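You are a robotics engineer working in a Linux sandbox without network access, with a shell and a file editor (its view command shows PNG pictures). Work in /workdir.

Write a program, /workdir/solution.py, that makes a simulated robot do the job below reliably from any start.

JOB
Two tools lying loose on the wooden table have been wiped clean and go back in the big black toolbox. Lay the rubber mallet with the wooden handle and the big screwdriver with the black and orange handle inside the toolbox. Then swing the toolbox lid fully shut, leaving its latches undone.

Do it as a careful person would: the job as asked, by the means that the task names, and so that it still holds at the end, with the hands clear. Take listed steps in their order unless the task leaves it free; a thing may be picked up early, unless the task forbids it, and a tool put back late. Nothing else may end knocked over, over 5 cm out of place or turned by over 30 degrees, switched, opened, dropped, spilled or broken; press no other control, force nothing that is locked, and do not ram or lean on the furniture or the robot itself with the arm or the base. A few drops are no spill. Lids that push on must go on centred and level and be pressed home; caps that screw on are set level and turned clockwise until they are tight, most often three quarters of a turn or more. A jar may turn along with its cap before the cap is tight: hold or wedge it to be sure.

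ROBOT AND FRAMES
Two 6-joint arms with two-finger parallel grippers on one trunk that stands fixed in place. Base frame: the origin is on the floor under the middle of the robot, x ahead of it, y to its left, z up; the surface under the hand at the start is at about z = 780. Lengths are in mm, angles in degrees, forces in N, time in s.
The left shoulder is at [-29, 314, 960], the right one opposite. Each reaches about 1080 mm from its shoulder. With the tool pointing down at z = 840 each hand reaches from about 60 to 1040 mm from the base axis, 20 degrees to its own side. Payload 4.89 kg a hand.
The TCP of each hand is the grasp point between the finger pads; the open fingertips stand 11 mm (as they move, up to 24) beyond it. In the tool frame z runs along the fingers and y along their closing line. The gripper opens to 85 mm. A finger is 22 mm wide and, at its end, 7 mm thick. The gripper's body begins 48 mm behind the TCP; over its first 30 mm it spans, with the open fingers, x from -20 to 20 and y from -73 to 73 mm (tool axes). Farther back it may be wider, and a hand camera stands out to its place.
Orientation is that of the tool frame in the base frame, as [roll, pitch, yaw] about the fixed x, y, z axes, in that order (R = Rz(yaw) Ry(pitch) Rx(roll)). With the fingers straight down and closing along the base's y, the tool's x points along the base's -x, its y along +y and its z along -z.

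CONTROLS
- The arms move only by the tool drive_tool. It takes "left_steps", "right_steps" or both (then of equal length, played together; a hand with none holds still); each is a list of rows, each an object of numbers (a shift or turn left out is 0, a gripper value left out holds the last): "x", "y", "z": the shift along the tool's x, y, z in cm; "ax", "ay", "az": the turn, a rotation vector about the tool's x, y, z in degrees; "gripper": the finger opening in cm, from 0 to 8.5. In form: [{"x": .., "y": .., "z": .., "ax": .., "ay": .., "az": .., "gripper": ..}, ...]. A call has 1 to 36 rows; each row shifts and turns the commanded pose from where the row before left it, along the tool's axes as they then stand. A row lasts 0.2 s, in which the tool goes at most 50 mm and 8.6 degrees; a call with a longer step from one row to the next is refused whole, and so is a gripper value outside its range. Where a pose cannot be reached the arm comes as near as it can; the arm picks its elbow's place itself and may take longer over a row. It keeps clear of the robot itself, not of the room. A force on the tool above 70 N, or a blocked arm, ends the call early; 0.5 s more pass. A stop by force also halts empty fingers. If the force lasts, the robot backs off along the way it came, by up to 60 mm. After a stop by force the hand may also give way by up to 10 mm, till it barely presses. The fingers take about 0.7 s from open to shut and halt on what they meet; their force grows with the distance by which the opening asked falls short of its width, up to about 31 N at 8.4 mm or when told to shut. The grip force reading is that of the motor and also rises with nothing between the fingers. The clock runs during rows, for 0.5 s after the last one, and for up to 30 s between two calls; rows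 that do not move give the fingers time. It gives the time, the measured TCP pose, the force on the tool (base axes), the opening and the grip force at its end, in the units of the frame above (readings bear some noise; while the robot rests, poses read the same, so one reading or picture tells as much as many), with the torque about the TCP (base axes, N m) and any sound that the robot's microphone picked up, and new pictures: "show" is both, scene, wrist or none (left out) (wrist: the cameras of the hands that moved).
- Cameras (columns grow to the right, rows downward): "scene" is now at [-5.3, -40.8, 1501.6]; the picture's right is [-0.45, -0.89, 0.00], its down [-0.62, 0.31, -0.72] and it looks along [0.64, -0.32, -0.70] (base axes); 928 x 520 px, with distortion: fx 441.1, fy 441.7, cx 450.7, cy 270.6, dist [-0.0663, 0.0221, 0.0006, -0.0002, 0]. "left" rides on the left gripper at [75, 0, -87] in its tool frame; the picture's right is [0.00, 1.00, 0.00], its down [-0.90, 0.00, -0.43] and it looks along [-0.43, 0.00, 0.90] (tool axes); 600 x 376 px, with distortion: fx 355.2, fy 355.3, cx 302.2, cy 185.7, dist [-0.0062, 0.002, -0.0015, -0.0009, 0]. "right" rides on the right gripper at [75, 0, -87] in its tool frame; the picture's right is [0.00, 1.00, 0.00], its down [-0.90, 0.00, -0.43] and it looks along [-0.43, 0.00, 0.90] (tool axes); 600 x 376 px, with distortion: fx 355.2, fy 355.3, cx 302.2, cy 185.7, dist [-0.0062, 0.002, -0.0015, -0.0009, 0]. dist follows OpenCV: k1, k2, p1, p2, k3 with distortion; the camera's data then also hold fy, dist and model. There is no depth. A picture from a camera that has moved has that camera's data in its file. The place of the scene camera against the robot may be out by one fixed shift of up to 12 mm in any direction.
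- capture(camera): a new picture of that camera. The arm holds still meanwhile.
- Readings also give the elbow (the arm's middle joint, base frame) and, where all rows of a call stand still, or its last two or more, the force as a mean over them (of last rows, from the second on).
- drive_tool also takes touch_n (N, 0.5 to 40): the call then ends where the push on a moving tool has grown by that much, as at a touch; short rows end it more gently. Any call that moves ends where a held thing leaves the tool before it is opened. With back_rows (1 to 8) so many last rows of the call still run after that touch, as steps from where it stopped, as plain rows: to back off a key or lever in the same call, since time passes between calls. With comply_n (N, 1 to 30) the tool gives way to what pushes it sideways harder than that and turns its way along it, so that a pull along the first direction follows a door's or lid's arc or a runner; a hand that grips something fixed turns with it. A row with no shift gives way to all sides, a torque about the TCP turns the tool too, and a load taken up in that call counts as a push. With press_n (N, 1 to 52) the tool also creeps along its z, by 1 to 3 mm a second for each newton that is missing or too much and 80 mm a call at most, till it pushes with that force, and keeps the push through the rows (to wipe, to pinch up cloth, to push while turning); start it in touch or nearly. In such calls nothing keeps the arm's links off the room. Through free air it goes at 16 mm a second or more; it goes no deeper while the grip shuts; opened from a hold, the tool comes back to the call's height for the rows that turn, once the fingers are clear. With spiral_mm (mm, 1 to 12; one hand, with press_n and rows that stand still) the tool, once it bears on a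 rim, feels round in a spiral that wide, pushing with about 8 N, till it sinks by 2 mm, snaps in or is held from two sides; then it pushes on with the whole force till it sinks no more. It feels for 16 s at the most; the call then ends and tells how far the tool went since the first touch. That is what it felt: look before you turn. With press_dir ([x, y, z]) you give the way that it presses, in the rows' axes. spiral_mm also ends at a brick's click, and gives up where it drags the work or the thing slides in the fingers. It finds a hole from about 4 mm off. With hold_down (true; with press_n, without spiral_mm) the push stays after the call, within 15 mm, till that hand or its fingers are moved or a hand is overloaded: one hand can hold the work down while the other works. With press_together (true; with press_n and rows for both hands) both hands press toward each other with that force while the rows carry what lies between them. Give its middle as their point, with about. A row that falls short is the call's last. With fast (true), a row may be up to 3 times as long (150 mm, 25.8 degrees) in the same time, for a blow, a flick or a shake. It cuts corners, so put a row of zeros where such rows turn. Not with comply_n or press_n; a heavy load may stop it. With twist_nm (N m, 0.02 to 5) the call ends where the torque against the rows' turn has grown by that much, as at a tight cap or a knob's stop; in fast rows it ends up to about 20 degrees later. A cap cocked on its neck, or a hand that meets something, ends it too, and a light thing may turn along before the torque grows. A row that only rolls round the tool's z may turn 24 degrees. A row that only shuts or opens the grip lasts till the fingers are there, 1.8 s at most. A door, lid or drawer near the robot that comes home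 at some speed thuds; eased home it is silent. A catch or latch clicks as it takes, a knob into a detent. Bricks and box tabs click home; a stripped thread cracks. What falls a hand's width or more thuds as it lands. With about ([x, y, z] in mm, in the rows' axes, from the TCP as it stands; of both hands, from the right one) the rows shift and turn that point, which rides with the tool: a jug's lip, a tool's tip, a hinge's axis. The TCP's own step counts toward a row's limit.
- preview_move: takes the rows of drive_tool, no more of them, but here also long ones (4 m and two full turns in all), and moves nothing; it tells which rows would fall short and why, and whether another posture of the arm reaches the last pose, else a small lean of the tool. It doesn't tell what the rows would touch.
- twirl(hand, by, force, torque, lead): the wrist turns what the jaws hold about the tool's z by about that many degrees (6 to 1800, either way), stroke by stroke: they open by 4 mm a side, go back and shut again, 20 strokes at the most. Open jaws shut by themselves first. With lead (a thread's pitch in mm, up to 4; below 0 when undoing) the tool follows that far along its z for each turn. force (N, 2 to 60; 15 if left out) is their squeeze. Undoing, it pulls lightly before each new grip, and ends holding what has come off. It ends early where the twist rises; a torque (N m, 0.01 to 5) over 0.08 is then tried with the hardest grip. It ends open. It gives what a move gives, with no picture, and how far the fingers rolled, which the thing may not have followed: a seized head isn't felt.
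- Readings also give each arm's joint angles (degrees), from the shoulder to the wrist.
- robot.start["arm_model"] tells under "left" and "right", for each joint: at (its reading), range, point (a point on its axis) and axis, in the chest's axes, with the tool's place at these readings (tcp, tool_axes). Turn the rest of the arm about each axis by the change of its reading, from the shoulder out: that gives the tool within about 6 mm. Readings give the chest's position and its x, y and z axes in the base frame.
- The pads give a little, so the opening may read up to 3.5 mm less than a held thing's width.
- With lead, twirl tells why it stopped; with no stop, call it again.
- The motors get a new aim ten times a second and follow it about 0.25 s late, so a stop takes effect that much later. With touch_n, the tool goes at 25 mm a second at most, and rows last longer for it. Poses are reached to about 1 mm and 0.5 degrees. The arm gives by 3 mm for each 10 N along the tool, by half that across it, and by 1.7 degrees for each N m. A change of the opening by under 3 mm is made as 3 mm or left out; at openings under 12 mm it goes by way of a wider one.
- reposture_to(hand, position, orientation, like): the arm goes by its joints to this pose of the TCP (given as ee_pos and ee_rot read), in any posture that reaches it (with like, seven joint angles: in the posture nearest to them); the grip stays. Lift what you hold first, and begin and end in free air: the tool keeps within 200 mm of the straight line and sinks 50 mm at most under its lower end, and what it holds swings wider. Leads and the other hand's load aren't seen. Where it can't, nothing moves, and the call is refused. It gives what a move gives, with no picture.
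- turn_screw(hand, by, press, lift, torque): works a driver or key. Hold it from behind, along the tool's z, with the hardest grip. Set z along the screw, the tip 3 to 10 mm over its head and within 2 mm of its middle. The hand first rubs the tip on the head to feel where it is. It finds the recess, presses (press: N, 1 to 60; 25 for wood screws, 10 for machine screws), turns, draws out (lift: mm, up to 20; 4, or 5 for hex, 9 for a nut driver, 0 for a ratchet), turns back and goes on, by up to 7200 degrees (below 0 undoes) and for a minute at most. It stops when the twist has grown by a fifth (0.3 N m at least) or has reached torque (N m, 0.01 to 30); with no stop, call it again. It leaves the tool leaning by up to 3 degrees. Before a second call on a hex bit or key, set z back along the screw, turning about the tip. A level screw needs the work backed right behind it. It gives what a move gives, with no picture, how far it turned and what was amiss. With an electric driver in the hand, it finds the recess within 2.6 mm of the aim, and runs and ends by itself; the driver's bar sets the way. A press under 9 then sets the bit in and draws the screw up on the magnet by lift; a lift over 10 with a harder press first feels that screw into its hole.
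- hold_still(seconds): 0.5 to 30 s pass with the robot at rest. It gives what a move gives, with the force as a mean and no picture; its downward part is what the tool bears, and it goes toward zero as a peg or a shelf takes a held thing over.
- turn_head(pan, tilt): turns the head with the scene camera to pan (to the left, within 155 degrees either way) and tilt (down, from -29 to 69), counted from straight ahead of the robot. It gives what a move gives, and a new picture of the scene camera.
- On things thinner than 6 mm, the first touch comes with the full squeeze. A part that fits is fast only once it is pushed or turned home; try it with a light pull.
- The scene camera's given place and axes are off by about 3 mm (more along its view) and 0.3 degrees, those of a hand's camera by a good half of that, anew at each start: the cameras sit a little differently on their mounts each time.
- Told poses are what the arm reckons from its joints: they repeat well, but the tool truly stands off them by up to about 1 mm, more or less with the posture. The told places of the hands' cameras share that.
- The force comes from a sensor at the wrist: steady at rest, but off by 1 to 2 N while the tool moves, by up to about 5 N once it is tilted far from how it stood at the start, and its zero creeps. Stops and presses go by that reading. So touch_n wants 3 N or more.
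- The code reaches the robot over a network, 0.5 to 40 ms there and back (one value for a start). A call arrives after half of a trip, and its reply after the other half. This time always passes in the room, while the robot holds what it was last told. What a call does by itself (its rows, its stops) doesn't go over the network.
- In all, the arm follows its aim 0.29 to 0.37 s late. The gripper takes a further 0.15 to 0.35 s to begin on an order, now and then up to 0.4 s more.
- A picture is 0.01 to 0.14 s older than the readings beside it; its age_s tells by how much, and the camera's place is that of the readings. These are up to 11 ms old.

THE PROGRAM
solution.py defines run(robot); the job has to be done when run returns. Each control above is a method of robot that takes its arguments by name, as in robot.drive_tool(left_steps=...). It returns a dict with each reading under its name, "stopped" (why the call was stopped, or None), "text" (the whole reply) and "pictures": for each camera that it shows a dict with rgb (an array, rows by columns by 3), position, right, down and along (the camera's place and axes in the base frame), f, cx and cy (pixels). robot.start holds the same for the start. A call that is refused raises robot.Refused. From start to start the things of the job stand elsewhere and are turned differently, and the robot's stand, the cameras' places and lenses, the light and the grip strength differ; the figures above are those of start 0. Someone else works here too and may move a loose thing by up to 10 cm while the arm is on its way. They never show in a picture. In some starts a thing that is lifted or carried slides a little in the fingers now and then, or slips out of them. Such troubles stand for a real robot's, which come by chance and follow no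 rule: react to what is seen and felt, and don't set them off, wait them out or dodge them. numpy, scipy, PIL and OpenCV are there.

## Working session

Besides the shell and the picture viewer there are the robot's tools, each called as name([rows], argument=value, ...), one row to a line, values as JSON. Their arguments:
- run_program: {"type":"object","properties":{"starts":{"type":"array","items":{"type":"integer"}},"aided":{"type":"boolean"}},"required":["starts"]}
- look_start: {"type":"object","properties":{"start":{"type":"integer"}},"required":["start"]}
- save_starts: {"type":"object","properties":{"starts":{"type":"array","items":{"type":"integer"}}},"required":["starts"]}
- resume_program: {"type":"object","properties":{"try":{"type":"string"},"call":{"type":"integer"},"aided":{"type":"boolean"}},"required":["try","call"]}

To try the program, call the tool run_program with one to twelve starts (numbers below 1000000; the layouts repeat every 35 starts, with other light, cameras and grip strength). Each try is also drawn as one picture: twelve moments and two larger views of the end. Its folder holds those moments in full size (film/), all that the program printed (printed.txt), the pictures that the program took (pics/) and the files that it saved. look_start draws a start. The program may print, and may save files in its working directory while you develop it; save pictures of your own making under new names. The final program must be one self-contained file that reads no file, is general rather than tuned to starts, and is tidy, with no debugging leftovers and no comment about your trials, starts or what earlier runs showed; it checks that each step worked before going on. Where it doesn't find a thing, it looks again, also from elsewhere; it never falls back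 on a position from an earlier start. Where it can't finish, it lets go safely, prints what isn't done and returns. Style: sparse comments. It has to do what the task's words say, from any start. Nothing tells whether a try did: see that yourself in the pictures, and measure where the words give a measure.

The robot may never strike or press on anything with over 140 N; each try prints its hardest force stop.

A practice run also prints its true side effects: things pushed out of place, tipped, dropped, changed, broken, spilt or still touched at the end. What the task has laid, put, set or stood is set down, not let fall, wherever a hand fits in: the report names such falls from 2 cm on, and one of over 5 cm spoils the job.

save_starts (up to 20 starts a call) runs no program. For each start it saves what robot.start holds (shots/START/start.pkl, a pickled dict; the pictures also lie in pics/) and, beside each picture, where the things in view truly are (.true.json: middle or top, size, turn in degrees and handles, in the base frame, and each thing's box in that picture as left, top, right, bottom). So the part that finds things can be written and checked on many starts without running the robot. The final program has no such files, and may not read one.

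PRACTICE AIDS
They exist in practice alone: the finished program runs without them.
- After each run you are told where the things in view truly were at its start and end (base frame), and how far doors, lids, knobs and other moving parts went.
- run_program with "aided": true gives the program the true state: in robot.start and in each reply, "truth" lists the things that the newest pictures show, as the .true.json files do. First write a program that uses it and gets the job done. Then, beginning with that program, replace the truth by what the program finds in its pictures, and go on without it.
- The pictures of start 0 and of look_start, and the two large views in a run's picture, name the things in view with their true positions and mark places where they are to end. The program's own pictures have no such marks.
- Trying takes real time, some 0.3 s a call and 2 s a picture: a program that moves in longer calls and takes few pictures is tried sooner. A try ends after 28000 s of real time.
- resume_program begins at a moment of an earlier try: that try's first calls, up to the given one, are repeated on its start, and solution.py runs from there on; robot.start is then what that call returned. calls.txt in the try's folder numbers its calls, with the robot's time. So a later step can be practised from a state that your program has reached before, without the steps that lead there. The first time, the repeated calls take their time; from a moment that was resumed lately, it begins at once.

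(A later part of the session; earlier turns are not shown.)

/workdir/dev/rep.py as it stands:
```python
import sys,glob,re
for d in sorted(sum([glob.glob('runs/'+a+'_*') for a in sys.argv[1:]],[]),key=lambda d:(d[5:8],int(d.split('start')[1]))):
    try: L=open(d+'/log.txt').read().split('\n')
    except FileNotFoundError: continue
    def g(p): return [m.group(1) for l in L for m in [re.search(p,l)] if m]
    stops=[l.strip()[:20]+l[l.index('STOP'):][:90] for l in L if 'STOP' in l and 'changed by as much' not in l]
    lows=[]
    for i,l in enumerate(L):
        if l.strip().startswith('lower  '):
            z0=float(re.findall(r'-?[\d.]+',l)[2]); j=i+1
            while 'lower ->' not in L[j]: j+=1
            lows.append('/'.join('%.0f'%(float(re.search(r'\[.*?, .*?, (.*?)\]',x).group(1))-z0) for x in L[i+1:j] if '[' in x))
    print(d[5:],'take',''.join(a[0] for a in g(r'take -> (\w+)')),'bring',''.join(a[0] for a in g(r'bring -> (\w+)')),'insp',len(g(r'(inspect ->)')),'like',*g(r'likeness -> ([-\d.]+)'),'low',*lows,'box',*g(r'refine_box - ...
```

run_program(starts=[0,3,5,7,8,10,11,12,14,15,16,17])

```text
start 0: the program ran to its end; ended at 143 s after 59 calls; force stops 0; side effects: none; picture: runs/009_start0/film.png
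truly, at the start (base frame, mm): rubber mallet middle [430.0, -649.0, 802.0], turned 90.0 degrees; toolbox top [950.0, -446.0, 784.0], turned 90.0 degrees; black and orange flat screwdriver middle [385.0, 48.0, 792.0], turned -17.0 degrees; toolbox lid middle [950.0, -693.0, 1046.0], turned to 112.0 degrees (shut 0.0, open 112.0)
truly, at the end (base frame, mm): rubber mallet middle [830.0, -407.0, 806.0], turned -179.0 degrees; black and orange flat screwdriver middle [851.0, -484.0, 797.0], turned 0.0 degrees; toolbox lid middle [950.0, -445.0, 983.0], turned to -0.0 degrees (shut 0.0, open 112.0)
truly, parts that move: toolbox lid turns from 0 (shut) to 112 (open) degrees: 112 at the start, -0 to 112 on the way, -0 at the end; chair-end toolbox latch turns from 0 (shut) to 165 (open) degrees: 165 at the start, 165 to 165 on the way, 165 at the end; bit case lid turns from 0 (shut) to 100 (open) degrees: -0 at the start, -0 to -0 on the way, -0 at the end; bit case clasp turns from 0 (shut) to 85 (open) degrees: 0 at the start, 0 to 0 on the way, 0 at the end; carrying handle turns from 0 (shut) to 90 (open) degrees: -0 at the start, -0 to -0 on the way, -0 at the end
Both tools lie in the toolbox and its lid is shut.

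start 3: the program ran to its end; ended at 163 s after 105 calls; force stops 0; side effects: none; picture: runs/009_start3/film.png
truly, at the start (base frame, mm): rubber mallet middle [508.0, -455.0, 802.0], turned 89.0 degrees; toolbox top [950.0, -396.0, 784.0], turned 90.0 degrees; black and orange flat screwdriver middle [323.0, -5.0, 792.0], turned 129.0 degrees; toolbox lid middle [950.0, -643.0, 1046.0], turned to 112.0 degrees (shut 0.0, open 112.0)
truly, at the end (base frame, mm): rubber mallet middle [829.0, -360.0, 806.0], turned 180.0 degrees; toolbox top [950.0, -396.0, 784.0], turned 90.0 degrees; black and orange flat screwdriver middle [323.0, -5.0, 792.0], turned 129.0 degrees; toolbox lid middle [950.0, -643.0, 1046.0], turned to 112.0 degrees (shut 0.0, open 112.0)
truly, parts that move: toolbox lid turns from 0 (shut) to 112 (open) degrees: 112 at the start, 112 to 112 on the way, 112 at the end; chair-end toolbox latch turns from 0 (shut) to 165 (open) degrees: 165 at the start, 165 to 165 on the way, 165 at the end; bit case lid turns from 0 (shut) to 100 (open) degrees: -0 at the start, -0 to -0 on the way, -0 at the end; bit case clasp turns from 0 (shut) to 85 (open) degrees: 0 at the start, 0 to 0 on the way, 0 at the end
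Trouble: the screwdriver was not found.
Trouble: the screwdriver was not found.
Not done: the screwdriver is not in the toolbox; the lid is not shut.

start 5: the program ran to its end; ended at 138 s after 59 calls; force stops 0; side effects: none; picture: runs/009_start5/film.png
truly, at the start (base frame, mm): rubber mallet middle [451.0, -574.0, 802.0], turned 94.0 degrees; toolbox top [900.0, -446.0, 784.0], turned 90.0 degrees; black and orange flat screwdriver middle [426.0, 21.0, 792.0], turned 64.0 degrees; toolbox lid middle [900.0, -693.0, 1046.0], turned to 112.0 degrees (shut 0.0, open 112.0)
truly, at the end (base frame, mm): rubber mallet middle [781.0, -409.0, 806.0], turned -180.0 degrees; toolbox top [900.0, -445.0, 784.0], turned 90.0 degrees; black and orange flat screwdriver middle [812.0, -483.0, 797.0], turned -1.0 degrees; toolbox lid middle [900.0, -445.0, 983.0], turned to -0.0 degrees (shut 0.0, open 112.0)
truly, parts that move: toolbox lid turns from 0 (shut) to 112 (open) degrees: 112 at the start, -0 to 112 on the way, -0 at the end; chair-end toolbox latch turns from 0 (shut) to 165 (open) degrees: 165 at the start, 165 to 165 on the way, 165 at the end; bit case lid turns from 0 (shut) to 100 (open) degrees: -0 at the start, -0 to -0 on the way, -0 at the end; bit case clasp turns from 0 (shut) to 85 (open) degrees: 0 at the start, 0 to 0 on the way, 0 at the end; carrying handle turns from 0 (shut) to 90 (open) degrees: -0 at the start, -0 to -0 on the way, -0 at the end
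Both tools lie in the toolbox and its lid is shut.

start 7: the program ran to its end; ended at 178 s after 91 calls; force stops 0; side effects: none; picture: runs/009_start7/film.png
truly, at the start (base frame, mm): rubber mallet middle [380.0, -649.0, 802.0], turned 90.0 degrees; toolbox top [900.0, -446.0, 784.0], turned 90.0 degrees; black and orange flat screwdriver middle [302.0, -125.0, 792.0], turned 60.0 degrees; toolbox lid middle [900.0, -693.0, 1046.0], turned to 112.0 degrees (shut 0.0, open 112.0)
truly, at the end (base frame, mm): rubber mallet middle [779.0, -403.0, 806.0], turned -180.0 degrees; toolbox top [900.0, -446.0, 784.0], turned 90.0 degrees; black and orange flat screwdriver middle [800.0, -476.0, 797.0], turned 0.0 degrees; toolbox lid middle [900.0, -693.0, 1046.0], turned to 112.0 degrees (shut 0.0, open 112.0)
truly, parts that move: toolbox lid turns from 0 (shut) to 112 (open) degrees: 112 at the start, 112 to 112 on the way, 112 at the end; chair-end toolbox latch turns from 0 (shut) to 165 (open) degrees: 165 at the start, 165 to 165 on the way, 165 at the end; bit case lid turns from 0 (shut) to 100 (open) degrees: -0 at the start, -0 to -0 on the way, -0 at the end; bit case clasp turns from 0 (shut) to 85 (open) degrees: 0 at the start, 0 to 0 on the way, 0 at the end; combination pliers arm turns from 0 (shut) to 38 (open) degrees: 0 at the start, 0 to 0 on the way, 0 at the end; hook jaw slides from 0 (shut) to 36 (open) mm: 20 at the start, 20 to 20 on the way, 20 at the end; knurled nut turns from 0 (shut) to 3240 (open) degrees: 1800 at the start, 1800 to 1800 on the way, 1800 at the end
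Trouble: the mallet was not found.
Not done: the mallet is not in the toolbox; the lid is not shut.

start 8: the program ran to its end; ended at 178 s after 116 calls; force stops 0; side effects: none; picture: runs/009_start8/film.png
truly, at the start (base frame, mm): rubber mallet middle [380.0, -649.0, 802.0], turned 90.0 degrees; toolbox top [900.0, -446.0, 784.0], turned 90.0 degrees; black and orange flat screwdriver middle [269.0, -125.0, 792.0], turned -130.0 degrees; toolbox lid middle [900.0, -693.0, 1046.0], turned to 112.0 degrees (shut 0.0, open 112.0)
truly, at the end (base frame, mm): rubber mallet middle [780.0, -409.0, 806.0], turned -180.0 degrees; toolbox top [900.0, -446.0, 784.0], turned 90.0 degrees; black and orange flat screwdriver middle [269.0, -125.0, 792.0], turned -130.0 degrees; toolbox lid middle [900.0, -693.0, 1046.0], turned to 112.0 degrees (shut 0.0, open 112.0)
truly, parts that move: toolbox lid turns from 0 (shut) to 112 (open) degrees: 112 at the start, 112 to 112 on the way, 112 at the end; chair-end toolbox latch turns from 0 (shut) to 165 (open) degrees: 165 at the start, 165 to 165 on the way, 165 at the end; bit case lid turns from 0 (shut) to 100 (open) degrees: -0 at the start, -0 to -0 on the way, -0 at the end; bit case clasp turns from 0 (shut) to 85 (open) degrees: 0 at the start, 0 to 0 on the way, 0 at the end; knurled nut turns from 0 (shut) to 3240 (open) degrees: 1800 at the start, 1800 to 1800 on the way, 1800 at the end; combination pliers arm turns from 0 (shut) to 38 (open) degrees: 0 at the start, 0 to 0 on the way, 0 at the end; hook jaw slides from 0 (shut) to 36 (open) mm: 20 at the start, 20 to 20 on the way, 20 at the end; large pliers arm turns from 0 (shut) to 38 (open) degrees: 0 at the start, 0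 to 0 on the way, 0 at the end
Trouble: the screwdriver was not found.
Trouble: the screwdriver was not found.
Not done: the screwdriver is not in the toolbox; the lid is not shut.

start 10: the program ran to its end; ended at 221 s after 139 calls; force stops 0; side effects: none; picture: runs/009_start10/film.png
truly, at the start (base frame, mm): rubber mallet middle [457.0, -699.0, 802.0], turned 79.0 degrees; toolbox top [900.0, -446.0, 784.0], turned 90.0 degrees; black and orange flat screwdriver middle [358.0, 16.0, 792.0], turned -139.0 degrees; toolbox lid middle [900.0, -693.0, 1046.0], turned to 112.0 degrees (shut 0.0, open 112.0)
truly, at the end (base frame, mm): rubber mallet middle [781.0, -406.0, 806.0], turned 180.0 degrees; toolbox top [900.0, -446.0, 784.0], turned 90.0 degrees; black and orange flat screwdriver middle [358.0, 16.0, 792.0], turned -139.0 degrees; toolbox lid middle [900.0, -693.0, 1046.0], turned to 112.0 degrees (shut 0.0, open 112.0)
truly, parts that move: toolbox lid turns from 0 (shut) to 112 (open) degrees: 112 at the start, 112 to 112 on the way, 112 at the end; chair-end toolbox latch turns from 0 (shut) to 165 (open) degrees: 165 at the start, 165 to 165 on the way, 165 at the end; bit case lid turns from 0 (shut) to 100 (open) degrees: -0 at the start, -0 to -0 on the way, -0 at the end; bit case clasp turns from 0 (shut) to 85 (open) degrees: 0 at the start, 0 to 0 on the way, 0 at the end; knurled nut turns from 0 (shut) to 3240 (open) degrees: 1800 at the start, 1800 to 1800 on the way, 1800 at the end; combination pliers arm turns from 0 (shut) to 38 (open) degrees: 0 at the start, 0 to 0 on the way, 0 at the end; hook jaw slides from 0 (shut) to 36 (open) mm: 20 at the start, 20 to 20 on the way, 20 at the end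; large pliers arm turns from 0 (shut) to 38 (open) degrees: 0 at the start, 0 to 0 on the way, 0 at the end
Trouble: the screwdriver was not found.
Trouble: the screwdriver was not found.
Not done: the screwdriver is not in the toolbox; the lid is not shut.

start 11: the program ran to its end; ended at 151 s after 66 calls; force stops 0; side effects: none; picture: runs/009_start11/film.png
truly, at the start (base frame, mm): rubber mallet middle [572.0, -806.0, 802.0], turned 130.0 degrees; toolbox top [950.0, -496.0, 784.0], turned 90.0 degrees; black and orange flat screwdriver middle [457.0, -31.0, 792.0], turned 64.0 degrees; toolbox lid middle [950.0, -743.0, 1046.0], turned to 112.0 degrees (shut 0.0, open 112.0)
truly, at the end (base frame, mm): black and orange flat screwdriver middle [861.0, -532.0, 797.0], turned 0.0 degrees; toolbox lid middle [950.0, -496.0, 983.0], turned to -0.0 degrees (shut 0.0, open 112.0)
truly, parts that move: toolbox lid turns from 0 (shut) to 112 (open) degrees: 112 at the start, -0 to 112 on the way, -0 at the end; chair-end toolbox latch turns from 0 (shut) to 165 (open) degrees: 165 at the start, 165 to 165 on the way, 165 at the end; bit case lid turns from 0 (shut) to 100 (open) degrees: -0 at the start, -0 to -0 on the way, -0 at the end; bit case clasp turns from 0 (shut) to 85 (open) degrees: 0 at the start, 0 to 0 on the way, 0 at the end; carrying handle turns from 0 (shut) to 90 (open) degrees: -0 at the start, -0 to -0 on the way, -0 at the end
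Both tools lie in the toolbox and its lid is shut.

start 12: the program ran to its end; ended at 184 s after 119 calls; force stops 0; side effects: none; picture: runs/009_start12/film.png
truly, at the start (base frame, mm): rubber mallet middle [452.0, -707.0, 802.0], turned 80.0 degrees; toolbox top [900.0, -496.0, 784.0], turned 90.0 degrees; black and orange flat screwdriver middle [245.0, -331.0, 792.0], turned 77.0 degrees; toolbox lid middle [900.0, -743.0, 1046.0], turned to 112.0 degrees (shut 0.0, open 112.0)
truly, at the end (base frame, mm): rubber mallet middle [780.0, -457.0, 806.0], turned -180.0 degrees; toolbox top [900.0, -496.0, 784.0], turned 90.0 degrees; black and orange flat screwdriver middle [245.0, -331.0, 792.0], turned 77.0 degrees; toolbox lid middle [900.0, -743.0, 1046.0], turned to 112.0 degrees (shut 0.0, open 112.0)
truly, parts that move: toolbox lid turns from 0 (shut) to 112 (open) degrees: 112 at the start, 112 to 112 on the way, 112 at the end; chair-end toolbox latch turns from 0 (shut) to 165 (open) degrees: 165 at the start, 165 to 165 on the way, 165 at the end; bit case lid turns from 0 (shut) to 100 (open) degrees: -0 at the start, -0 to -0 on the way, -0 at the end; bit case clasp turns from 0 (shut) to 85 (open) degrees: 0 at the start, 0 to 0 on the way, 0 at the end; knurled nut turns from 0 (shut) to 3240 (open) degrees: 1800 at the start, 1800 to 1800 on the way, 1800 at the end; combination pliers arm turns from 0 (shut) to 38 (open) degrees: 0 at the start, 0 to 0 on the way, 0 at the end; hook jaw slides from 0 (shut) to 36 (open) mm: 20 at the start, 20 to 20 on the way, 20 at the end; large pliers arm turns from 0 (shut) to 38 (open) degrees: 0 at the start, 0 to 0 on the way, 0 at the end
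Trouble: the screwdriver was not found.
Trouble: the screwdriver was not found.
Not done: the screwdriver is not in the toolbox; the lid is not shut.

start 14: the program ran to its end; ended at 313 s after 193 calls; force stops 0; side effects: none; picture: runs/009_start14/film.png
truly, at the start (base frame, mm): rubber mallet middle [380.0, -649.0, 802.0], turned 90.0 degrees; toolbox top [900.0, -446.0, 784.0], turned 90.0 degrees; black and orange flat screwdriver middle [379.0, 82.0, 792.0], turned -116.0 degrees; toolbox lid middle [900.0, -693.0, 1046.0], turned to 112.0 degrees (shut 0.0, open 112.0)
truly, at the end (base frame, mm): rubber mallet middle [780.0, -402.0, 806.0], turned -180.0 degrees; toolbox top [900.0, -446.0, 784.0], turned 90.0 degrees; black and orange flat screwdriver middle [379.0, 82.0, 792.0], turned -116.0 degrees; toolbox lid middle [900.0, -693.0, 1046.0], turned to 112.0 degrees (shut 0.0, open 112.0)
truly, parts that move: toolbox lid turns from 0 (shut) to 112 (open) degrees: 112 at the start, 112 to 112 on the way, 112 at the end; chair-end toolbox latch turns from 0 (shut) to 165 (open) degrees: 165 at the start, 165 to 165 on the way, 165 at the end; bit case lid turns from 0 (shut) to 100 (open) degrees: -0 at the start, -0 to -0 on the way, -0 at the end; bit case clasp turns from 0 (shut) to 85 (open) degrees: 0 at the start, 0 to 0 on the way, 0 at the end; combination pliers arm turns from 0 (shut) to 38 (open) degrees: 0 at the start, 0 to 0 on the way, 0 at the end; knurled nut turns from 0 (shut) to 3240 (open) degrees: 1800 at the start, 1800 to 1800 on the way, 1800 at the end; hook jaw slides from 0 (shut) to 36 (open) mm: 20 at the start, 20 to 20 on the way, 20 at the end; large pliers arm turns from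 0 (shut) to 38 (open) degrees: 0 at the start, 0 to 0 on the way, 0 at the end
Trouble: the mallet was not found.
Trouble: the screwdriver was not found.
Trouble: the mallet was not found.
Trouble: the screwdriver was not found.
Not done: the mallet is not in the toolbox; the screwdriver is not in the toolbox; the lid is not shut.

start 15: the program ran to its end; ended at 138 s after 59 calls; force stops 0; side effects: none; picture: runs/009_start15/film.png
truly, at the start (base frame, mm): rubber mallet middle [464.0, -585.0, 802.0], turned 102.0 degrees; toolbox top [900.0, -396.0, 784.0], turned 90.0 degrees; black and orange flat screwdriver middle [446.0, -37.0, 792.0], turned 1.0 degrees; toolbox lid middle [900.0, -643.0, 1046.0], turned to 112.0 degrees (shut 0.0, open 112.0)
truly, at the end (base frame, mm): rubber mallet middle [781.0, -359.0, 806.0], turned -180.0 degrees; black and orange flat screwdriver middle [821.0, -433.0, 797.0], turned 0.0 degrees; toolbox lid middle [900.0, -395.0, 983.0], turned to -0.0 degrees (shut 0.0, open 112.0)
truly, parts that move: toolbox lid turns from 0 (shut) to 112 (open) degrees: 112 at the start, -0 to 112 on the way, -0 at the end; chair-end toolbox latch turns from 0 (shut) to 165 (open) degrees: 165 at the start, 165 to 165 on the way, 165 at the end; bit case lid turns from 0 (shut) to 100 (open) degrees: -0 at the start, -0 to -0 on the way, -0 at the end; bit case clasp turns from 0 (shut) to 85 (open) degrees: 0 at the start, 0 to 0 on the way, 0 at the end; combination pliers arm turns from 0 (shut) to 38 (open) degrees: 0 at the start, 0 to 0 on the way, 0 at the end; carrying handle turns from 0 (shut) to 90 (open) degrees: -0 at the start, -0 to -0 on the way, -0 at the end
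Both tools lie in the toolbox and its lid is shut.

start 16: the program ran to its end; ended at 150 s after 65 calls; force stops 0; side effects: none; picture: runs/009_start16/film.png
truly, at the start (base frame, mm): rubber mallet middle [380.0, -599.0, 802.0], turned 90.0 degrees; toolbox top [900.0, -396.0, 784.0], turned 90.0 degrees; black and orange flat screwdriver middle [415.0, 134.0, 792.0], turned 85.0 degrees; toolbox lid middle [900.0, -643.0, 1046.0], turned to 112.0 degrees (shut 0.0, open 112.0)
truly, at the end (base frame, mm): rubber mallet middle [781.0, -357.0, 806.0], turned -180.0 degrees; black and orange flat screwdriver middle [800.0, -432.0, 797.0], turned 0.0 degrees; toolbox lid middle [900.0, -395.0, 983.0], turned to -0.0 degrees (shut 0.0, open 112.0)
truly, parts that move: toolbox lid turns from 0 (shut) to 112 (open) degrees: 112 at the start, -0 to 112 on the way, -0 at the end; chair-end toolbox latch turns from 0 (shut) to 165 (open) degrees: 165 at the start, 165 to 165 on the way, 165 at the end; bit case lid turns from 0 (shut) to 100 (open) degrees: -0 at the start, -0 to -0 on the way, -0 at the end; bit case clasp turns from 0 (shut) to 85 (open) degrees: 0 at the start, 0 to 0 on the way, 0 at the end; carrying handle turns from 0 (shut) to 90 (open) degrees: -0 at the start, -0 to -0 on the way, -0 at the end
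Both tools lie in the toolbox and its lid is shut.

start 17: the program ran to its end; ended at 161 s after 72 calls; force stops 0; side effects: none; picture: runs/009_start17/film.png
truly, at the start (base frame, mm): rubber mallet middle [448.0, -715.0, 802.0], turned 82.0 degrees; toolbox top [950.0, -446.0, 784.0], turned 90.0 degrees; black and orange flat screwdriver middle [380.0, 38.0, 792.0], turned -177.0 degrees; toolbox lid middle [950.0, -693.0, 1046.0], turned to 112.0 degrees (shut 0.0, open 112.0)
truly, at the end (base frame, mm): rubber mallet middle [829.0, -409.0, 806.0], turned -180.0 degrees; black and orange flat screwdriver middle [837.0, -481.0, 797.0], turned -179.0 degrees; toolbox lid middle [950.0, -445.0, 983.0], turned to -0.0 degrees (shut 0.0, open 112.0)
truly, parts that move: toolbox lid turns from 0 (shut) to 112 (open) degrees: 112 at the start, -0 to 112 on the way, -0 at the end; chair-end toolbox latch turns from 0 (shut) to 165 (open) degrees: 165 at the start, 165 to 165 on the way, 165 at the end; bit case lid turns from 0 (shut) to 100 (open) degrees: -0 at the start, -0 to -0 on the way, -0 at the end; bit case clasp turns from 0 (shut) to 85 (open) degrees: 0 at the start, 0 to 0 on the way, 0 at the end; front-end toolbox latch turns from 0 (shut) to 165 (open) degrees: 165 at the start, 165 to 165 on the way, 165 at the end; combination pliers arm turns from 0 (shut) to 38 (open) degrees: 0 at the start, 0 to 0 on the way, 0 at the end; carrying handle turns from 0 (shut) to 90 (open) degrees: -0 at the start, -0 to -0 on the way, -0 at the end
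Both tools lie in the toolbox and its lid is shut.
```

```bash
cd /workdir && python3 dev/rep.py 009 && for s in 3 8 12; do echo == $s; grep -n -A22 '^stow  screwdriver' runs/009_start$s/log.txt | head -24 | cut -c1-190; done; echo == 7; grep -n -A30 '^stow  mallet' runs/009_start7/log.txt | head -32 | cut -c1-190
```

```text
009_start0 take TT bring TT insp 2 like 0.92 0.58 0.96 0.91 low 1 -1 box 0.90 0.89 0.90 0.90 0.33 lid 0.57 111.35 True
009_start3 take T bring T insp 8 like 0.92 0.68 low 1 box 0.90 0.89 0.88 0.89 0.89 0.89 lid
009_start5 take TT bring TT insp 2 like 0.93 0.66 0.96 0.93 low 1 -3 box 0.90 0.89 0.89 0.89 0.35 lid 0.60 111.59 True
009_start7 take TT bring TT insp 7 like 0.93 0.60 0.95 0.89 low 6/6 -2 box 0.90 0.91 0.90 0.90 0.90 0.89 lid
009_start8 take T bring T insp 8 like 0.94 0.59 low 6/5 box 0.89 0.89 0.89 0.89 0.89 0.89 lid
009_start10 take T bring T insp 10 like 0.95 0.70 low 4 box 0.89 0.89 0.90 0.90 0.89 0.90 lid
009_start11 take TT bring TT insp 4 like 0.92 0.77 0.94 0.90 low 10/7 -3 box 0.89 0.89 0.90 0.90 0.90 0.35 lid 0.59 111.51 True
009_start12 take T bring T insp 8 like 0.97 0.72 low 0 box 0.89 0.89 0.90 0.89 0.89 0.88 lid
009_start14 take T bring T insp 11 like 0.94 0.57 low 11/10 box 0.89 0.90 0.89 0.90 0.89 0.90 0.89 0.90 lid
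009_start15 take TT bring TT insp 2 like 0.92 0.70 0.94 0.88 low 1 -5 box 0.89 0.90 0.90 0.90 0.38 lid 0.59 111.25 True
009_start16 take TT bring TT insp 4 like 0.91 0.59 0.96 0.92 low 1 -1 box 0.89 0.89 0.88 0.88 0.89 0.40 lid 0.63 111.55 True
009_start17 take TT bring TT insp 3 like 0.96 0.64 0.89 0.82 low 10/6 -3 box 0.89 0.89 0.90 0.90 0.36 lid 0.49 111.52 True
== 3
60:stow  screwdriver
61-  locate  screwdriver
62-    inspect  screwdriver(324,-9,129,780)
63-      . r n17 t54.1 [261.4, 69.8, 1026.0] [179.8, -0.2, 128.6] F [0.1, 0.2, 0.3] w 85.2 0.1 
64-      pic 9
65-      sightings -> [[0.51 screwdriver(323,-10,129,780)] [0.51 screwdriver(323,-10,129,780)] [0.13 screwdriver(230,-10,90,780)]] (0.1s)
66-      . r n3 t55.5 [259.7, 67.9, 1025.3] [-180.0, -0.1, 129.5] F [0.3, 0.4, -0.1] w 85.2 0.0 
67-      pic 10
68-      sightings -> [[0.49 screwdriver(323,-10,129,780)] [0.49 screwdriver(323,-10,129,780)] [0.12 screwdriver(231,-10,90,780)]] (0.1s)
69-      pic 11
70-      sightings -> [[0.48 screwdriver(323,-10,129,780)] [0.48 screwdriver(323,-10,129,780)] [0.00 screwdriver(230,-7,90,780)]] (0.1s)
71-    inspect -> None (0.2s)
72-    . r n15 t59.4 [289.4, -399.7, 1345.9] [-180.0, 0.0, 179.7] F [0.0, 0.6, 0.0] w 85.2 0.0 
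73-    pic 12
74-    pic 13 scene
75-    sightings -> [[0.78 screwdriver(323,-9,129,780)] [0.78 screwdriver(323,-9,129,780)] [0.31 screwdriver(1034,-117,54,780)]] (0.2s)
76-    sightings -> [[0.66 screwdriver(331,-4,129,780)] [0.66 screwdriver(331,-4,129,780)] [0.47 screwdriver(1243,-46,15,780)]] (0.3s)
77-    inspect  screwdriver(323,-9,129,780)
78-      . r n15 t64.6 [259.0, 68.8, 1023.6] [-179.8, 0.4, 128.8] F [0.0, -0.5, 0.1] w 85.2 0.0 
79-      pic 14
80-      sightings -> [[0.49 screwdriver(323,-10,129,780)] [0.49 screwdriver(323,-10,129,780)] [0.09 screwdriver(230,-7,90,780)]] (0.1s)
81-      pic 15
82-      sightings -> [[0.49 screwdriver(323,-10,129,780)] [0.49 screwdriver(323,-10,129,780)] [0.09 screwdriver(231,-9,90,780)]] (0.1s)
--
== 8
61:stow  screwdriver
62-  locate  screwdriver
63-    inspect  screwdriver(271,-126,-131,780)
64-      . r n14 t58.7 [205.0, -204.1, 1024.2] [180.0, 0.5, -130.4] F [0.6, -0.4, 0.3] w 85.1 0.0 
65-      pic 9
66-      sightings -> [[0.54 screwdriver(273,-127,-131,780)] [0.54 screwdriver(273,-127,-131,780)]] (0.0s)
67-      . r n3 t60.1 [208.0, -202.1, 1025.3] [-179.9, -0.1, -130.9] F [0.2, -0.4, 0.7] w 85.1 0.0 
68-      pic 10
69-      sightings -> [[0.53 screwdriver(273,-126,-131,780)] [0.53 screwdriver(273,-126,-131,780)]] (0.0s)
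70-      pic 11
71-      sightings -> [[0.51 screwdriver(273,-126,-131,780)] [0.51 screwdriver(273,-126,-130,780)]] (0.0s)
72-    inspect -> None (0.2s)
73-    . r n11 t63.1 [290.2, -399.7, 1344.4] [179.8, 0.0, -179.9] F [0.3, 0.0, 0.5] w 85.1 0.0 
74-    pic 12
75-    pic 13 scene
76-    sightings -> [[0.65 screwdriver(268,-127,-130,780)] [0.65 screwdriver(268,-127,-130,780)] [0.38 screwdriver(859,-168,19,780)]] (0.2s)
77-    sightings -> [[0.71 screwdriver(271,-126,-131,780)] [0.71 screwdriver(271,-126,-131,780)] [0.53 screwdriver(1165,-105,13,780)]] (0.3s)
78-    inspect  screwdriver(271,-126,-131,780)
79-      . r n11 t67.7 [205.6, -203.5, 1024.6] [180.0, -0.5, -130.8] F [0.6, -0.4, 0.2] w 85.1 0.1 
80-      pic 14
81-      sightings -> [[0.53 screwdriver(273,-127,-131,780)] [0.52 screwdriver(273,-127,-131,780)]] (0.0s)
82-      pic 15
83-      sightings -> [[0.53 screwdriver(273,-127,-131,780)] [0.52 screwdriver(273,-127,-131,780)]] (0.0s)
--
== 12
54:stow  screwdriver
55-  locate  screwdriver
56-    inspect  screwdriver(246,-332,77,780)
57-      . r n15 t54.0 [266.6, -235.6, 1026.4] [-179.6, -0.1, 77.4] F [0.3, -0.6, 0.1] w 85.2 0.1 
58-      pic 8
59-      sightings -> [[0.51 screwdriver(244,-334,77,780)] [0.31 screwdriver(265,-436,92,780)] [0.00 screwdriver(192,-333,101,780)]] (0.1s)
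60-      pic 9
61-      sightings -> [[0.48 screwdriver(244,-334,77,780)] [0.48 screwdriver(244,-334,77,780)] [0.31 screwdriver(266,-437,92,780)]] (0.1s)
62-      pic 10
63-      sightings -> [[0.50 screwdriver(244,-334,77,780)] [0.50 screwdriver(244,-334,77,780)] [0.32 screwdriver(265,-437,92,780)]] (0.1s)
64-    inspect -> None (0.2s)
65-    . r n15 t57.9 [289.8, -399.1, 1345.6] [179.9, 0.0, 179.8] F [0.4, -0.1, -0.3] w 85.2 0.1 
66-    pic 11
67-    pic 12 scene
68-    sightings -> [[0.77 screwdriver(246,-333,77,780)] [0.77 screwdriver(246,-333,77,780)] [0.40 screwdriver(863,-217,19,780)]] (0.2s)
69-    sightings -> [[0.56 screwdriver(1165,-153,13,780)] [0.42 screwdriver(826,-261,139,780)] [0.41 screwdriver(1156,-207,-19,780)]] (0.3s)
70-    inspect  screwdriver(246,-333,77,780)
71-      . r n15 t63.1 [268.8, -237.1, 1024.0] [179.9, 0.0, 77.1] F [0.5, -0.9, 0.7] w 85.2 0.1 
72-      pic 13
73-      sightings -> [[0.51 screwdriver(244,-334,77,780)] [0.51 screwdriver(244,-334,77,780)] [0.31 screwdriver(266,-437,92,780)]] (0.1s)
74-      . r n3 t64.5 [266.1, -236.0, 1024.9] [179.9, 0.0, 77.2] F [0.7, 0.1, 1.0] w 85.2 0.1 
75-      pic 14
76-      sightings -> [[0.50 screwdriver(243,-334,77,780)] [0.50 screwdriver(243,-334,77,780)] [0.31 screwdriver(266,-436,92,780)]] (0.1s)
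--
== 7
15:stow  mallet
16-  locate  mallet
17-    inspect  mallet(379,-645,90,780)
18-      . r n14 t14.8 [380.2, -544.8, 1024.6] [-180.0, 0.1, 89.5] F [0.7, 0.2, -0.1] w 85.1 0.0 
19-      pic 4
20-      sightings -> [[0.85 mallet(381,-648,90,780)] [0.85 mallet(381,-648,90,780)] [0.85 mallet(381,-648,90,780)]] (0.4s)
21-    inspect -> mallet(381,-648,90,780) (0.4s)
22-  locate -> mallet(381,-648,90,780) (0.4s)
23-  choose_plan  mallet(381,-648,90,780) []
24-  choose_plan -> Plan((82.0, 0, 0, 0) goal mallet(780,-404,180,784) place [ 698. -404.  812.] h180 n17) (0.3s)
25-  take  mallet(381,-648,90,780) [[ 381. -566.  808.] .]
26-    . r n1 t16.9 [380.5, -544.8, 1024.7] [-180.0, 0.2, 89.5] F [0.4, -0.1, 0.1] w 56.3 0.1 
27-    . r n6 t18.7 [382.2, -565.5, 878.2] [179.9, 0.0, 90.0] F [0.5, 0.5, 0.7] w 56.0 0.0 
28-    pic 5
29-    likeness -> 0.93 (0.0s)
30-    . r n16 t22.6 [380.7, -566.8, 808.5] [179.8, 0.0, 90.0] F [0.0, 0.1, 0.3] w 56.3 0.1 ('touch_n', 8) 
31-    pic 6
32-    likeness -> 0.60 (0.0s)
33-    . r n1 t24.0 [380.4, -566.6, 808.6] [179.9, 0.0, 90.1] F [-1.1, 1.4, 1.9] w 27.2 34.1 
34-  take -> True (0.1s)
35-  bring  mallet Plan((82.0, 0, 0, 0) goal mallet(780,-404,180,784) place [ 698. -404.  812.] h180 n17)
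36-    . r n5 t25.6 [381.7, -565.9, 853.6] [-179.8, -0.3, 90.0] F [-0.2, 0.1, -5.6] w 27.2 33.8 
37-    . r n33 t32.8 [698.9, -403.3, 1016.7] [-179.8, 0.2, 179.6] F [-0.3, 0.0, -6.1] w 27.2 33.8 
38-    . r n11 t35.6 [697.2, -403.9, 857.3] [-179.8, 0.1, -179.9] F [0.2, 0.2, -5.3] w 27.2 33.8 
39-    lower  mallet [[ 698. -404.  812.] .]
40-      . r n16 t38.9 [697.3, -403.7, 818.0] [179.7, -0.2, -179.8] F [0.4, -0.2, -5.4] w 27.2 34.0 ('touch_n', 8) STOP stopped in row 14 (right hand): the force on the tool changed by as mu
41-      . r n12 t41.9 [697.4, -403.9, 817.6] [179.6, 0.0, -179.8] F [-3.8, 1.2, 8.2] w 27.2 34.2 ('press_n', 14) ('press_dir', [-0.0034906514152237326, -0.005235931932136363, 0.999980199988
42-    lower -> True (0.0s)
43-    . r n1 t44.1 [697.3, -403.9, 817.8] [179.6, -0.2, -179.8] F [0.3, 0.1, 0.3] w 50.6 0.0 
44-    . r n12 t47.1 [696.5, -403.5, 1011.4] [179.6, -0.2, -179.8] F [0.2, 0.2, -0.1] w 50.9 0.1 
45-  bring -> True (0.0s)
--
```

```bash
cd /workdir && ls && ls dev runs && cat build.sh && wc -l dev/p*.py && cat dev/p1_geom.py dev/p2_things.py
```

```text
build.sh
dev
mont.py
pics
runs
shots
solution.py
start0
summ.py
v
dev:
base.py
cam.py
e1.py
e2.py
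e3.py
e4.py
e4a.py
lib.py
p1_geom.py
p2_things.py
p3_vision.py
p4_motion.py
p5_plan.py
p6_job.py
rep.py
show.py
sub.py
t1.py
t10.py
t10b.py
t11.py
t12.py
t13.py
t14.py
t15.py
t16.py
t17.py
t2.py
t3.py
t4.py
t5.py
t6.py
t7.py
t8.py
t9.py
trace.py

runs:
002_start0
003_start0
004_start0
005_start0
006_start0
007_start1
007_start11
007_start13
007_start2
007_start3
007_start4
007_start6
007_start9
008_start1
008_start2
009_start0
009_start10
009_start11
009_start12
009_start14
009_start15
009_start16
009_start17
009_start3
009_start5
009_start7
009_start8
#!/bin/sh
cd /workdir && cat dev/p1_geom.py dev/p2_things.py dev/p3_vision.py dev/p4_motion.py dev/p5_plan.py dev/p6_job.py "$@" > solution.py && python3 -c "import ast;ast.parse(open('solution.py').read())"
  205 dev/p1_geom.py
   44 dev/p2_things.py
  231 dev/p3_vision.py
  142 dev/p4_motion.py
  100 dev/p5_plan.py
  306 dev/p6_job.py
 1028 total
"""Lays the mallet and the screwdriver in the toolbox, then swings its lid shut."""
import itertools
from collections import namedtuple

import cv2
import numpy as np
from scipy.ndimage import median_filter
from scipy.spatial.transform import Rotation

# Lengths in mm, angles in degrees, forces in N. A pose is (position, 3x3 axes).
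TABLE = 780.0
X, Y, Z = np.eye(3)
OPEN = 85.0
CLEAR = 45.0
HAND, IDLE_HAND = "right", "left"

# Toolbox frame: x along its length, hinge on the -y side, origin under its middle.
FLOOR, RIM = TABLE + 4, TABLE + 151
FLOOR_HALF = np.array([305.0, 114.0])
MOUTH_HALF = np.array([325.0, 129.0])
RIM_HALF = np.array([334.0, 138.0])
HINGE_Y = -145.0
LID_WIDTH, LID_DEPTH, LID_OPEN = 283.0, 72.0, 112.0


class GiveUp(Exception):
    """A step cannot be done."""


class Stuck(Exception):
    """Nothing more can be done."""


def turn(axis, degrees):
    return Rotation.from_rotvec(np.radians(degrees) * np.asarray(axis, float)).as_matrix()


def sin(degrees):
    return np.sin(np.radians(degrees))


def cos(degrees):
    return np.cos(np.radians(degrees))


def wrap(degrees):
    return (degrees + 180) % 360 - 180


def unit(v):
    return v / np.linalg.norm(v, axis=-1, keepdims=True)


def pointing_down(heading=180.0, pitch=0.0, roll=0.0):
    """Tool axes with the fingers down and the hand camera toward the heading."""
    return turn(Z, heading) @ turn(X, 180 + roll) @ turn(Y, pitch)


def heading_of(axes):
    return np.degrees(np.arctan2(axes[1, 0], axes[0, 0]))


def fingertip(opening):
    """How far the fingertips stand beyond the TCP."""
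    return np.interp(opening, [20, 35, 50, 65, OPEN], [24.5, 24, 22, 18.5, 11])


def above(pose, height):
    """The pose drawn back along the fingers until they are clear, and raised from there."""
    p, R = pose
    back = min(height, CLEAR)
    return p - back * R[:, 2] + (height - back) * Z, R


def interpolate(poses, step, twist):
    """Positions and axes along a polyline of poses, with the steps counted in units of step or twist."""
    P = np.array([p for p, _ in poses])
    turns = [Rotation.from_matrix(a[1].T @ b[1]).as_rotvec() for a, b in zip(poses, poses[1:])]
    turns = np.array(turns)
    cost = np.maximum(np.linalg.norm(np.diff(P, axis=0), axis=1) / step,
                      np.degrees(np.linalg.norm(turns, axis=1)) / twist) + 1e-6
    ends = np.r_[0, np.cumsum(cost)]

    def at(s):
        i = np.clip(np.searchsorted(ends, s) - 1, 0, len(cost) - 1)
        f = ((s - ends[i]) / cost[i])[:, None]
        axes = np.array([poses[k][1] for k in i]) @ Rotation.from_rotvec(turns[i] * f).as_matrix()
        return P[i] + f * (P[i + 1] - P[i]), axes

    return at, ends[-1]


def solid_distance(excess):
    """Signed distance to a block, from how far a point lies beyond it along each axis."""
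    return np.linalg.norm(np.maximum(excess, 0), axis=-1) + np.minimum(excess.max(-1), 0)


class Toolbox:
    def __init__(self, x, y, yaw, lid=LID_OPEN):
        self.place = np.array([x, y, yaw], float)
        self.origin = np.array([x, y, 0.0])
        self.axes = turn(Z, yaw)
        self.yaw, self.lid = yaw, lid

    def to_base(self, points):
        return np.asarray(points, float) @ self.axes.T + self.origin

    def to_local(self, points):
        return (np.asarray(points, float) - self.origin) @ self.axes

    @staticmethod
    def on_lid(points, angle):
        """Lid coordinates (along the hinge, away from it, out of the lid's top) to the box frame."""
        return np.asarray(points, float) @ turn(X, angle).T + [0, HINGE_Y, RIM]

    def covers(self, points, margin=0.0):
        return bool((np.abs(self.to_local(points)[..., :2]) < MOUTH_HALF - margin).all())

    def distance(self, points):
        local = self.to_local(points)
        flat, z = np.abs(local[..., :2]), local[..., 2:]
        inner = FLOOR_HALF + (MOUTH_HALF - FLOOR_HALF) * np.clip((z - FLOOR) / (RIM - FLOOR), 0, 1)
        ring = np.maximum(solid_distance(flat - RIM_HALF), (inner - flat).min(-1))
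        walls = solid_distance(np.stack([ring, z[..., 0] - RIM], -1))
        half = np.array([RIM_HALF[0], LID_WIDTH / 2, LID_DEPTH / 2])
        in_lid = (local - [0, HINGE_Y, RIM]) @ turn(X, self.lid) - half * [0, 1, 1]
        return np.minimum(walls, solid_distance(np.abs(in_lid) - half))


def hand_balls(opening):
    """The gripper and its camera as balls (x, y, z, radius) in the tool frame."""
    tip, half = fingertip(opening), opening / 2
    balls = [(0, 0, z, 40) for z in (-88, -115, -145, -180)] + [(50, 0, -105, 22), (78, 0, -97, 29)]
    for side in (-1, 1):
        balls += [(x, side * (half + 3), tip - 5, 5) for x in (-7, 7)]
        balls += [(0, side * (half + 4), tip - 25, 12), (0, side * (half + 12), tip - 48, 16),
                  (0, side * (46 + opening / 10), -62, 20), (0, side * 42, -88, 20)]
    return np.array(balls, float)


def beads(a, b, count, radius):
    centres = a[:, None] + np.linspace(0, 1, count)[:, None] * (b - a)[:, None]
    return np.concatenate([centres, np.full(centres.shape[:2] + (1,), radius)], -1)


def gaps(a, b):
    """Smallest gap between two sets of balls, for each pose."""
    apart = np.linalg.norm(a[:, :, None, :3] - b[:, None, :, :3], axis=-1)
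    return (apart - a[:, :, None, 3] - b[:, None, :, 3]).min((1, 2))


class Arm:
    """Closed-form kinematics of one arm in its elbow-up posture; the left is the right's mirror image."""

    def __init__(self, hand, start):
        model = start["arm_model"][hand]
        point, axis = np.array(model["point"]), np.array(model["axis"])
        self.base = point[0] + start["chest position"]
        self.mirror = np.array([1, axis[0][2], 1.0])
        self.limits = np.delete(np.array(model["range"]), 2, axis=0)
        self.upper = np.linalg.norm(np.cross(point[3] - point[1], axis[1]))
        self.fore = np.linalg.norm(np.cross(point[4] - point[3], axis[1]))
        self.offset = abs((point[5] - point[0]) @ axis[1])
        self.wrist = abs((point[6] - point[5]) @ axis[5])
        self.tool = abs((model["tcp"] - point[5]) @ axis[6])

    def solve(self, P, R):
        """Joint angles (nan out of reach) and the balls of the arm's inner and outer links."""
        def dot(a, b):
            return (a * b).sum(-1)

        tool_x, tool_z = R[:, :, 0] * self.mirror, R[:, :, 2] * self.mirror
        centre = (P - self.base) * self.mirror - self.tool * tool_z
        with np.errstate(invalid="ignore", divide="ignore"):
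            pan = np.arctan2(centre[:, 1], centre[:, 0]) - np.arcsin(self.offset / np.hypot(*centre[:, :2].T))
            u = np.stack([np.cos(pan), np.sin(pan), 0 * pan], -1)
            v = np.cross(Z, u)
            link = unit(np.cross(tool_z, v))
            lean = np.arctan2(-link[:, 2], dot(link, u))
            wrist = centre - self.wrist * link - self.offset * v
            out, up = dot(wrist, u), wrist[:, 2]
            bend = np.arccos((out ** 2 + up ** 2 - self.upper ** 2 - self.fore ** 2) / (2 * self.upper * self.fore))
            lift = np.arctan2(out, up) - np.arctan2(self.fore * np.sin(bend), self.upper + self.fore * np.cos(bend))
            spin = np.arctan2(-dot(tool_x, np.cross(tool_z, link)), -dot(tool_x, link))
            joints = np.degrees(np.stack([pan, lift, bend, lift + bend - lean, np.arccos(dot(tool_z, v)), spin], -1))
        elbow = self.upper * (np.sin(lift)[:, None] * u + np.cos(lift)[:, None] * Z)
        root, side = 0 * u, self.offset * v
        inner = np.concatenate([beads(root - 130 * Z, root + 10 * Z, 4, 64), beads(50 * v, 155 * v, 3, 62),
                                beads(side, side + elbow, 9, 50), beads(elbow + 15 * v, elbow + 145 * v, 3, 58)], 1)
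        outer = np.concatenate([beads(elbow, wrist, 10, 39), beads(wrist - 20 * v, wrist + side, 5, 41),
                                beads(wrist + side - 15 * link, centre, 4, 41),
                                beads(centre - 20 * tool_z, centre + 40 * tool_z, 3, 41)], 1)
        for balls in (inner, outer):
            balls[..., :3] = balls[..., :3] * self.mirror + self.base
        return joints, inner, outer

    def within_limits(self, joints):
        with np.errstate(invalid="ignore"):
            inside = ((joints > self.limits[:, 0] + 3) & (joints < self.limits[:, 1] - 3)).all(-1)
            return inside & (joints[:, 2] > 18) & (np.abs(joints[:, 4] - 90) < 75)


def placed(balls, P, R):
    centres = P[:, None] + np.einsum("nij,mj->nmi", R, balls[:, :3])
    return np.concatenate([centres, np.broadcast_to(balls[:, 3:], centres.shape[:2] + (1,))], -1)


# A tool's frame lies on its middle at the level of what it rests on, x toward the head or the tip.
# grips: places along the handle; leans: tilts of the wrist toward the handle's end; bite: how far the
# fingertips go past the handle's axis; lane: the preferred distance from the box's centre line.
Kind = namedtuple("Kind", "name grips leans round_handle axis_height width bite lane balls outline")


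def rod(start, end, count, radius):
    return beads(np.array([start], float), np.array([end], float), count, radius)[0]


MALLET = Kind("mallet", grips=(82.0,), leans=(0, 12, -12, 24, 34), round_handle=False,
              axis_height=27.0, width=28.0, bite=23.0, lane=42.0,
              balls=np.r_[rod((-148, 0, 12), (85, 0, 27), 10, 15), rod((128, -25, 30), (128, 25, 30), 3, 32)],
              outline=((-163, 98, 15), (98, 158, 50)))
SCREWDRIVER = Kind("screwdriver", grips=(-58.0, -76.0), leans=(0, 12, -12, 24, -24, 34, -34), round_handle=True,
                   axis_height=15.5, width=33.0, bite=13.0, lane=-30.0,
                   balls=np.r_[rod((-104, 0, 17), (-14, 0, 13), 5, 17), rod((10, 0, 12), (116, 0, 6), 7, 5)],
                   outline=((-120, 0, 17), (0, 120, 4)))


class Lying(namedtuple("Lying", "kind x y yaw level")):
    """A tool at rest on the table or on the floor of the box."""

    @property
    def pose(self):
        return np.array([self.x, self.y, self.level]), turn(Z, self.yaw)

    def to_base(self, points):
        origin, axes = self.pose
        return np.asarray(points, float) @ axes.T + origin

    @property
    def balls(self):
        return np.c_[self.to_base(self.kind.balls[:, :3]), self.kind.balls[:, 3]]

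    def footprint(self, margin):
        return self.to_base([(s, t, 0) for a, b, half in self.kind.outline
                             for s in np.arange(a - margin, b + margin + 1, 4)
                             for t in np.linspace(-half - margin, half + margin, int(half + margin) // 2 + 1)])

    def shift_from(self, other):
        return np.linalg.norm(self.balls[:, :3] - other.balls[:, :3], axis=1).max()
```

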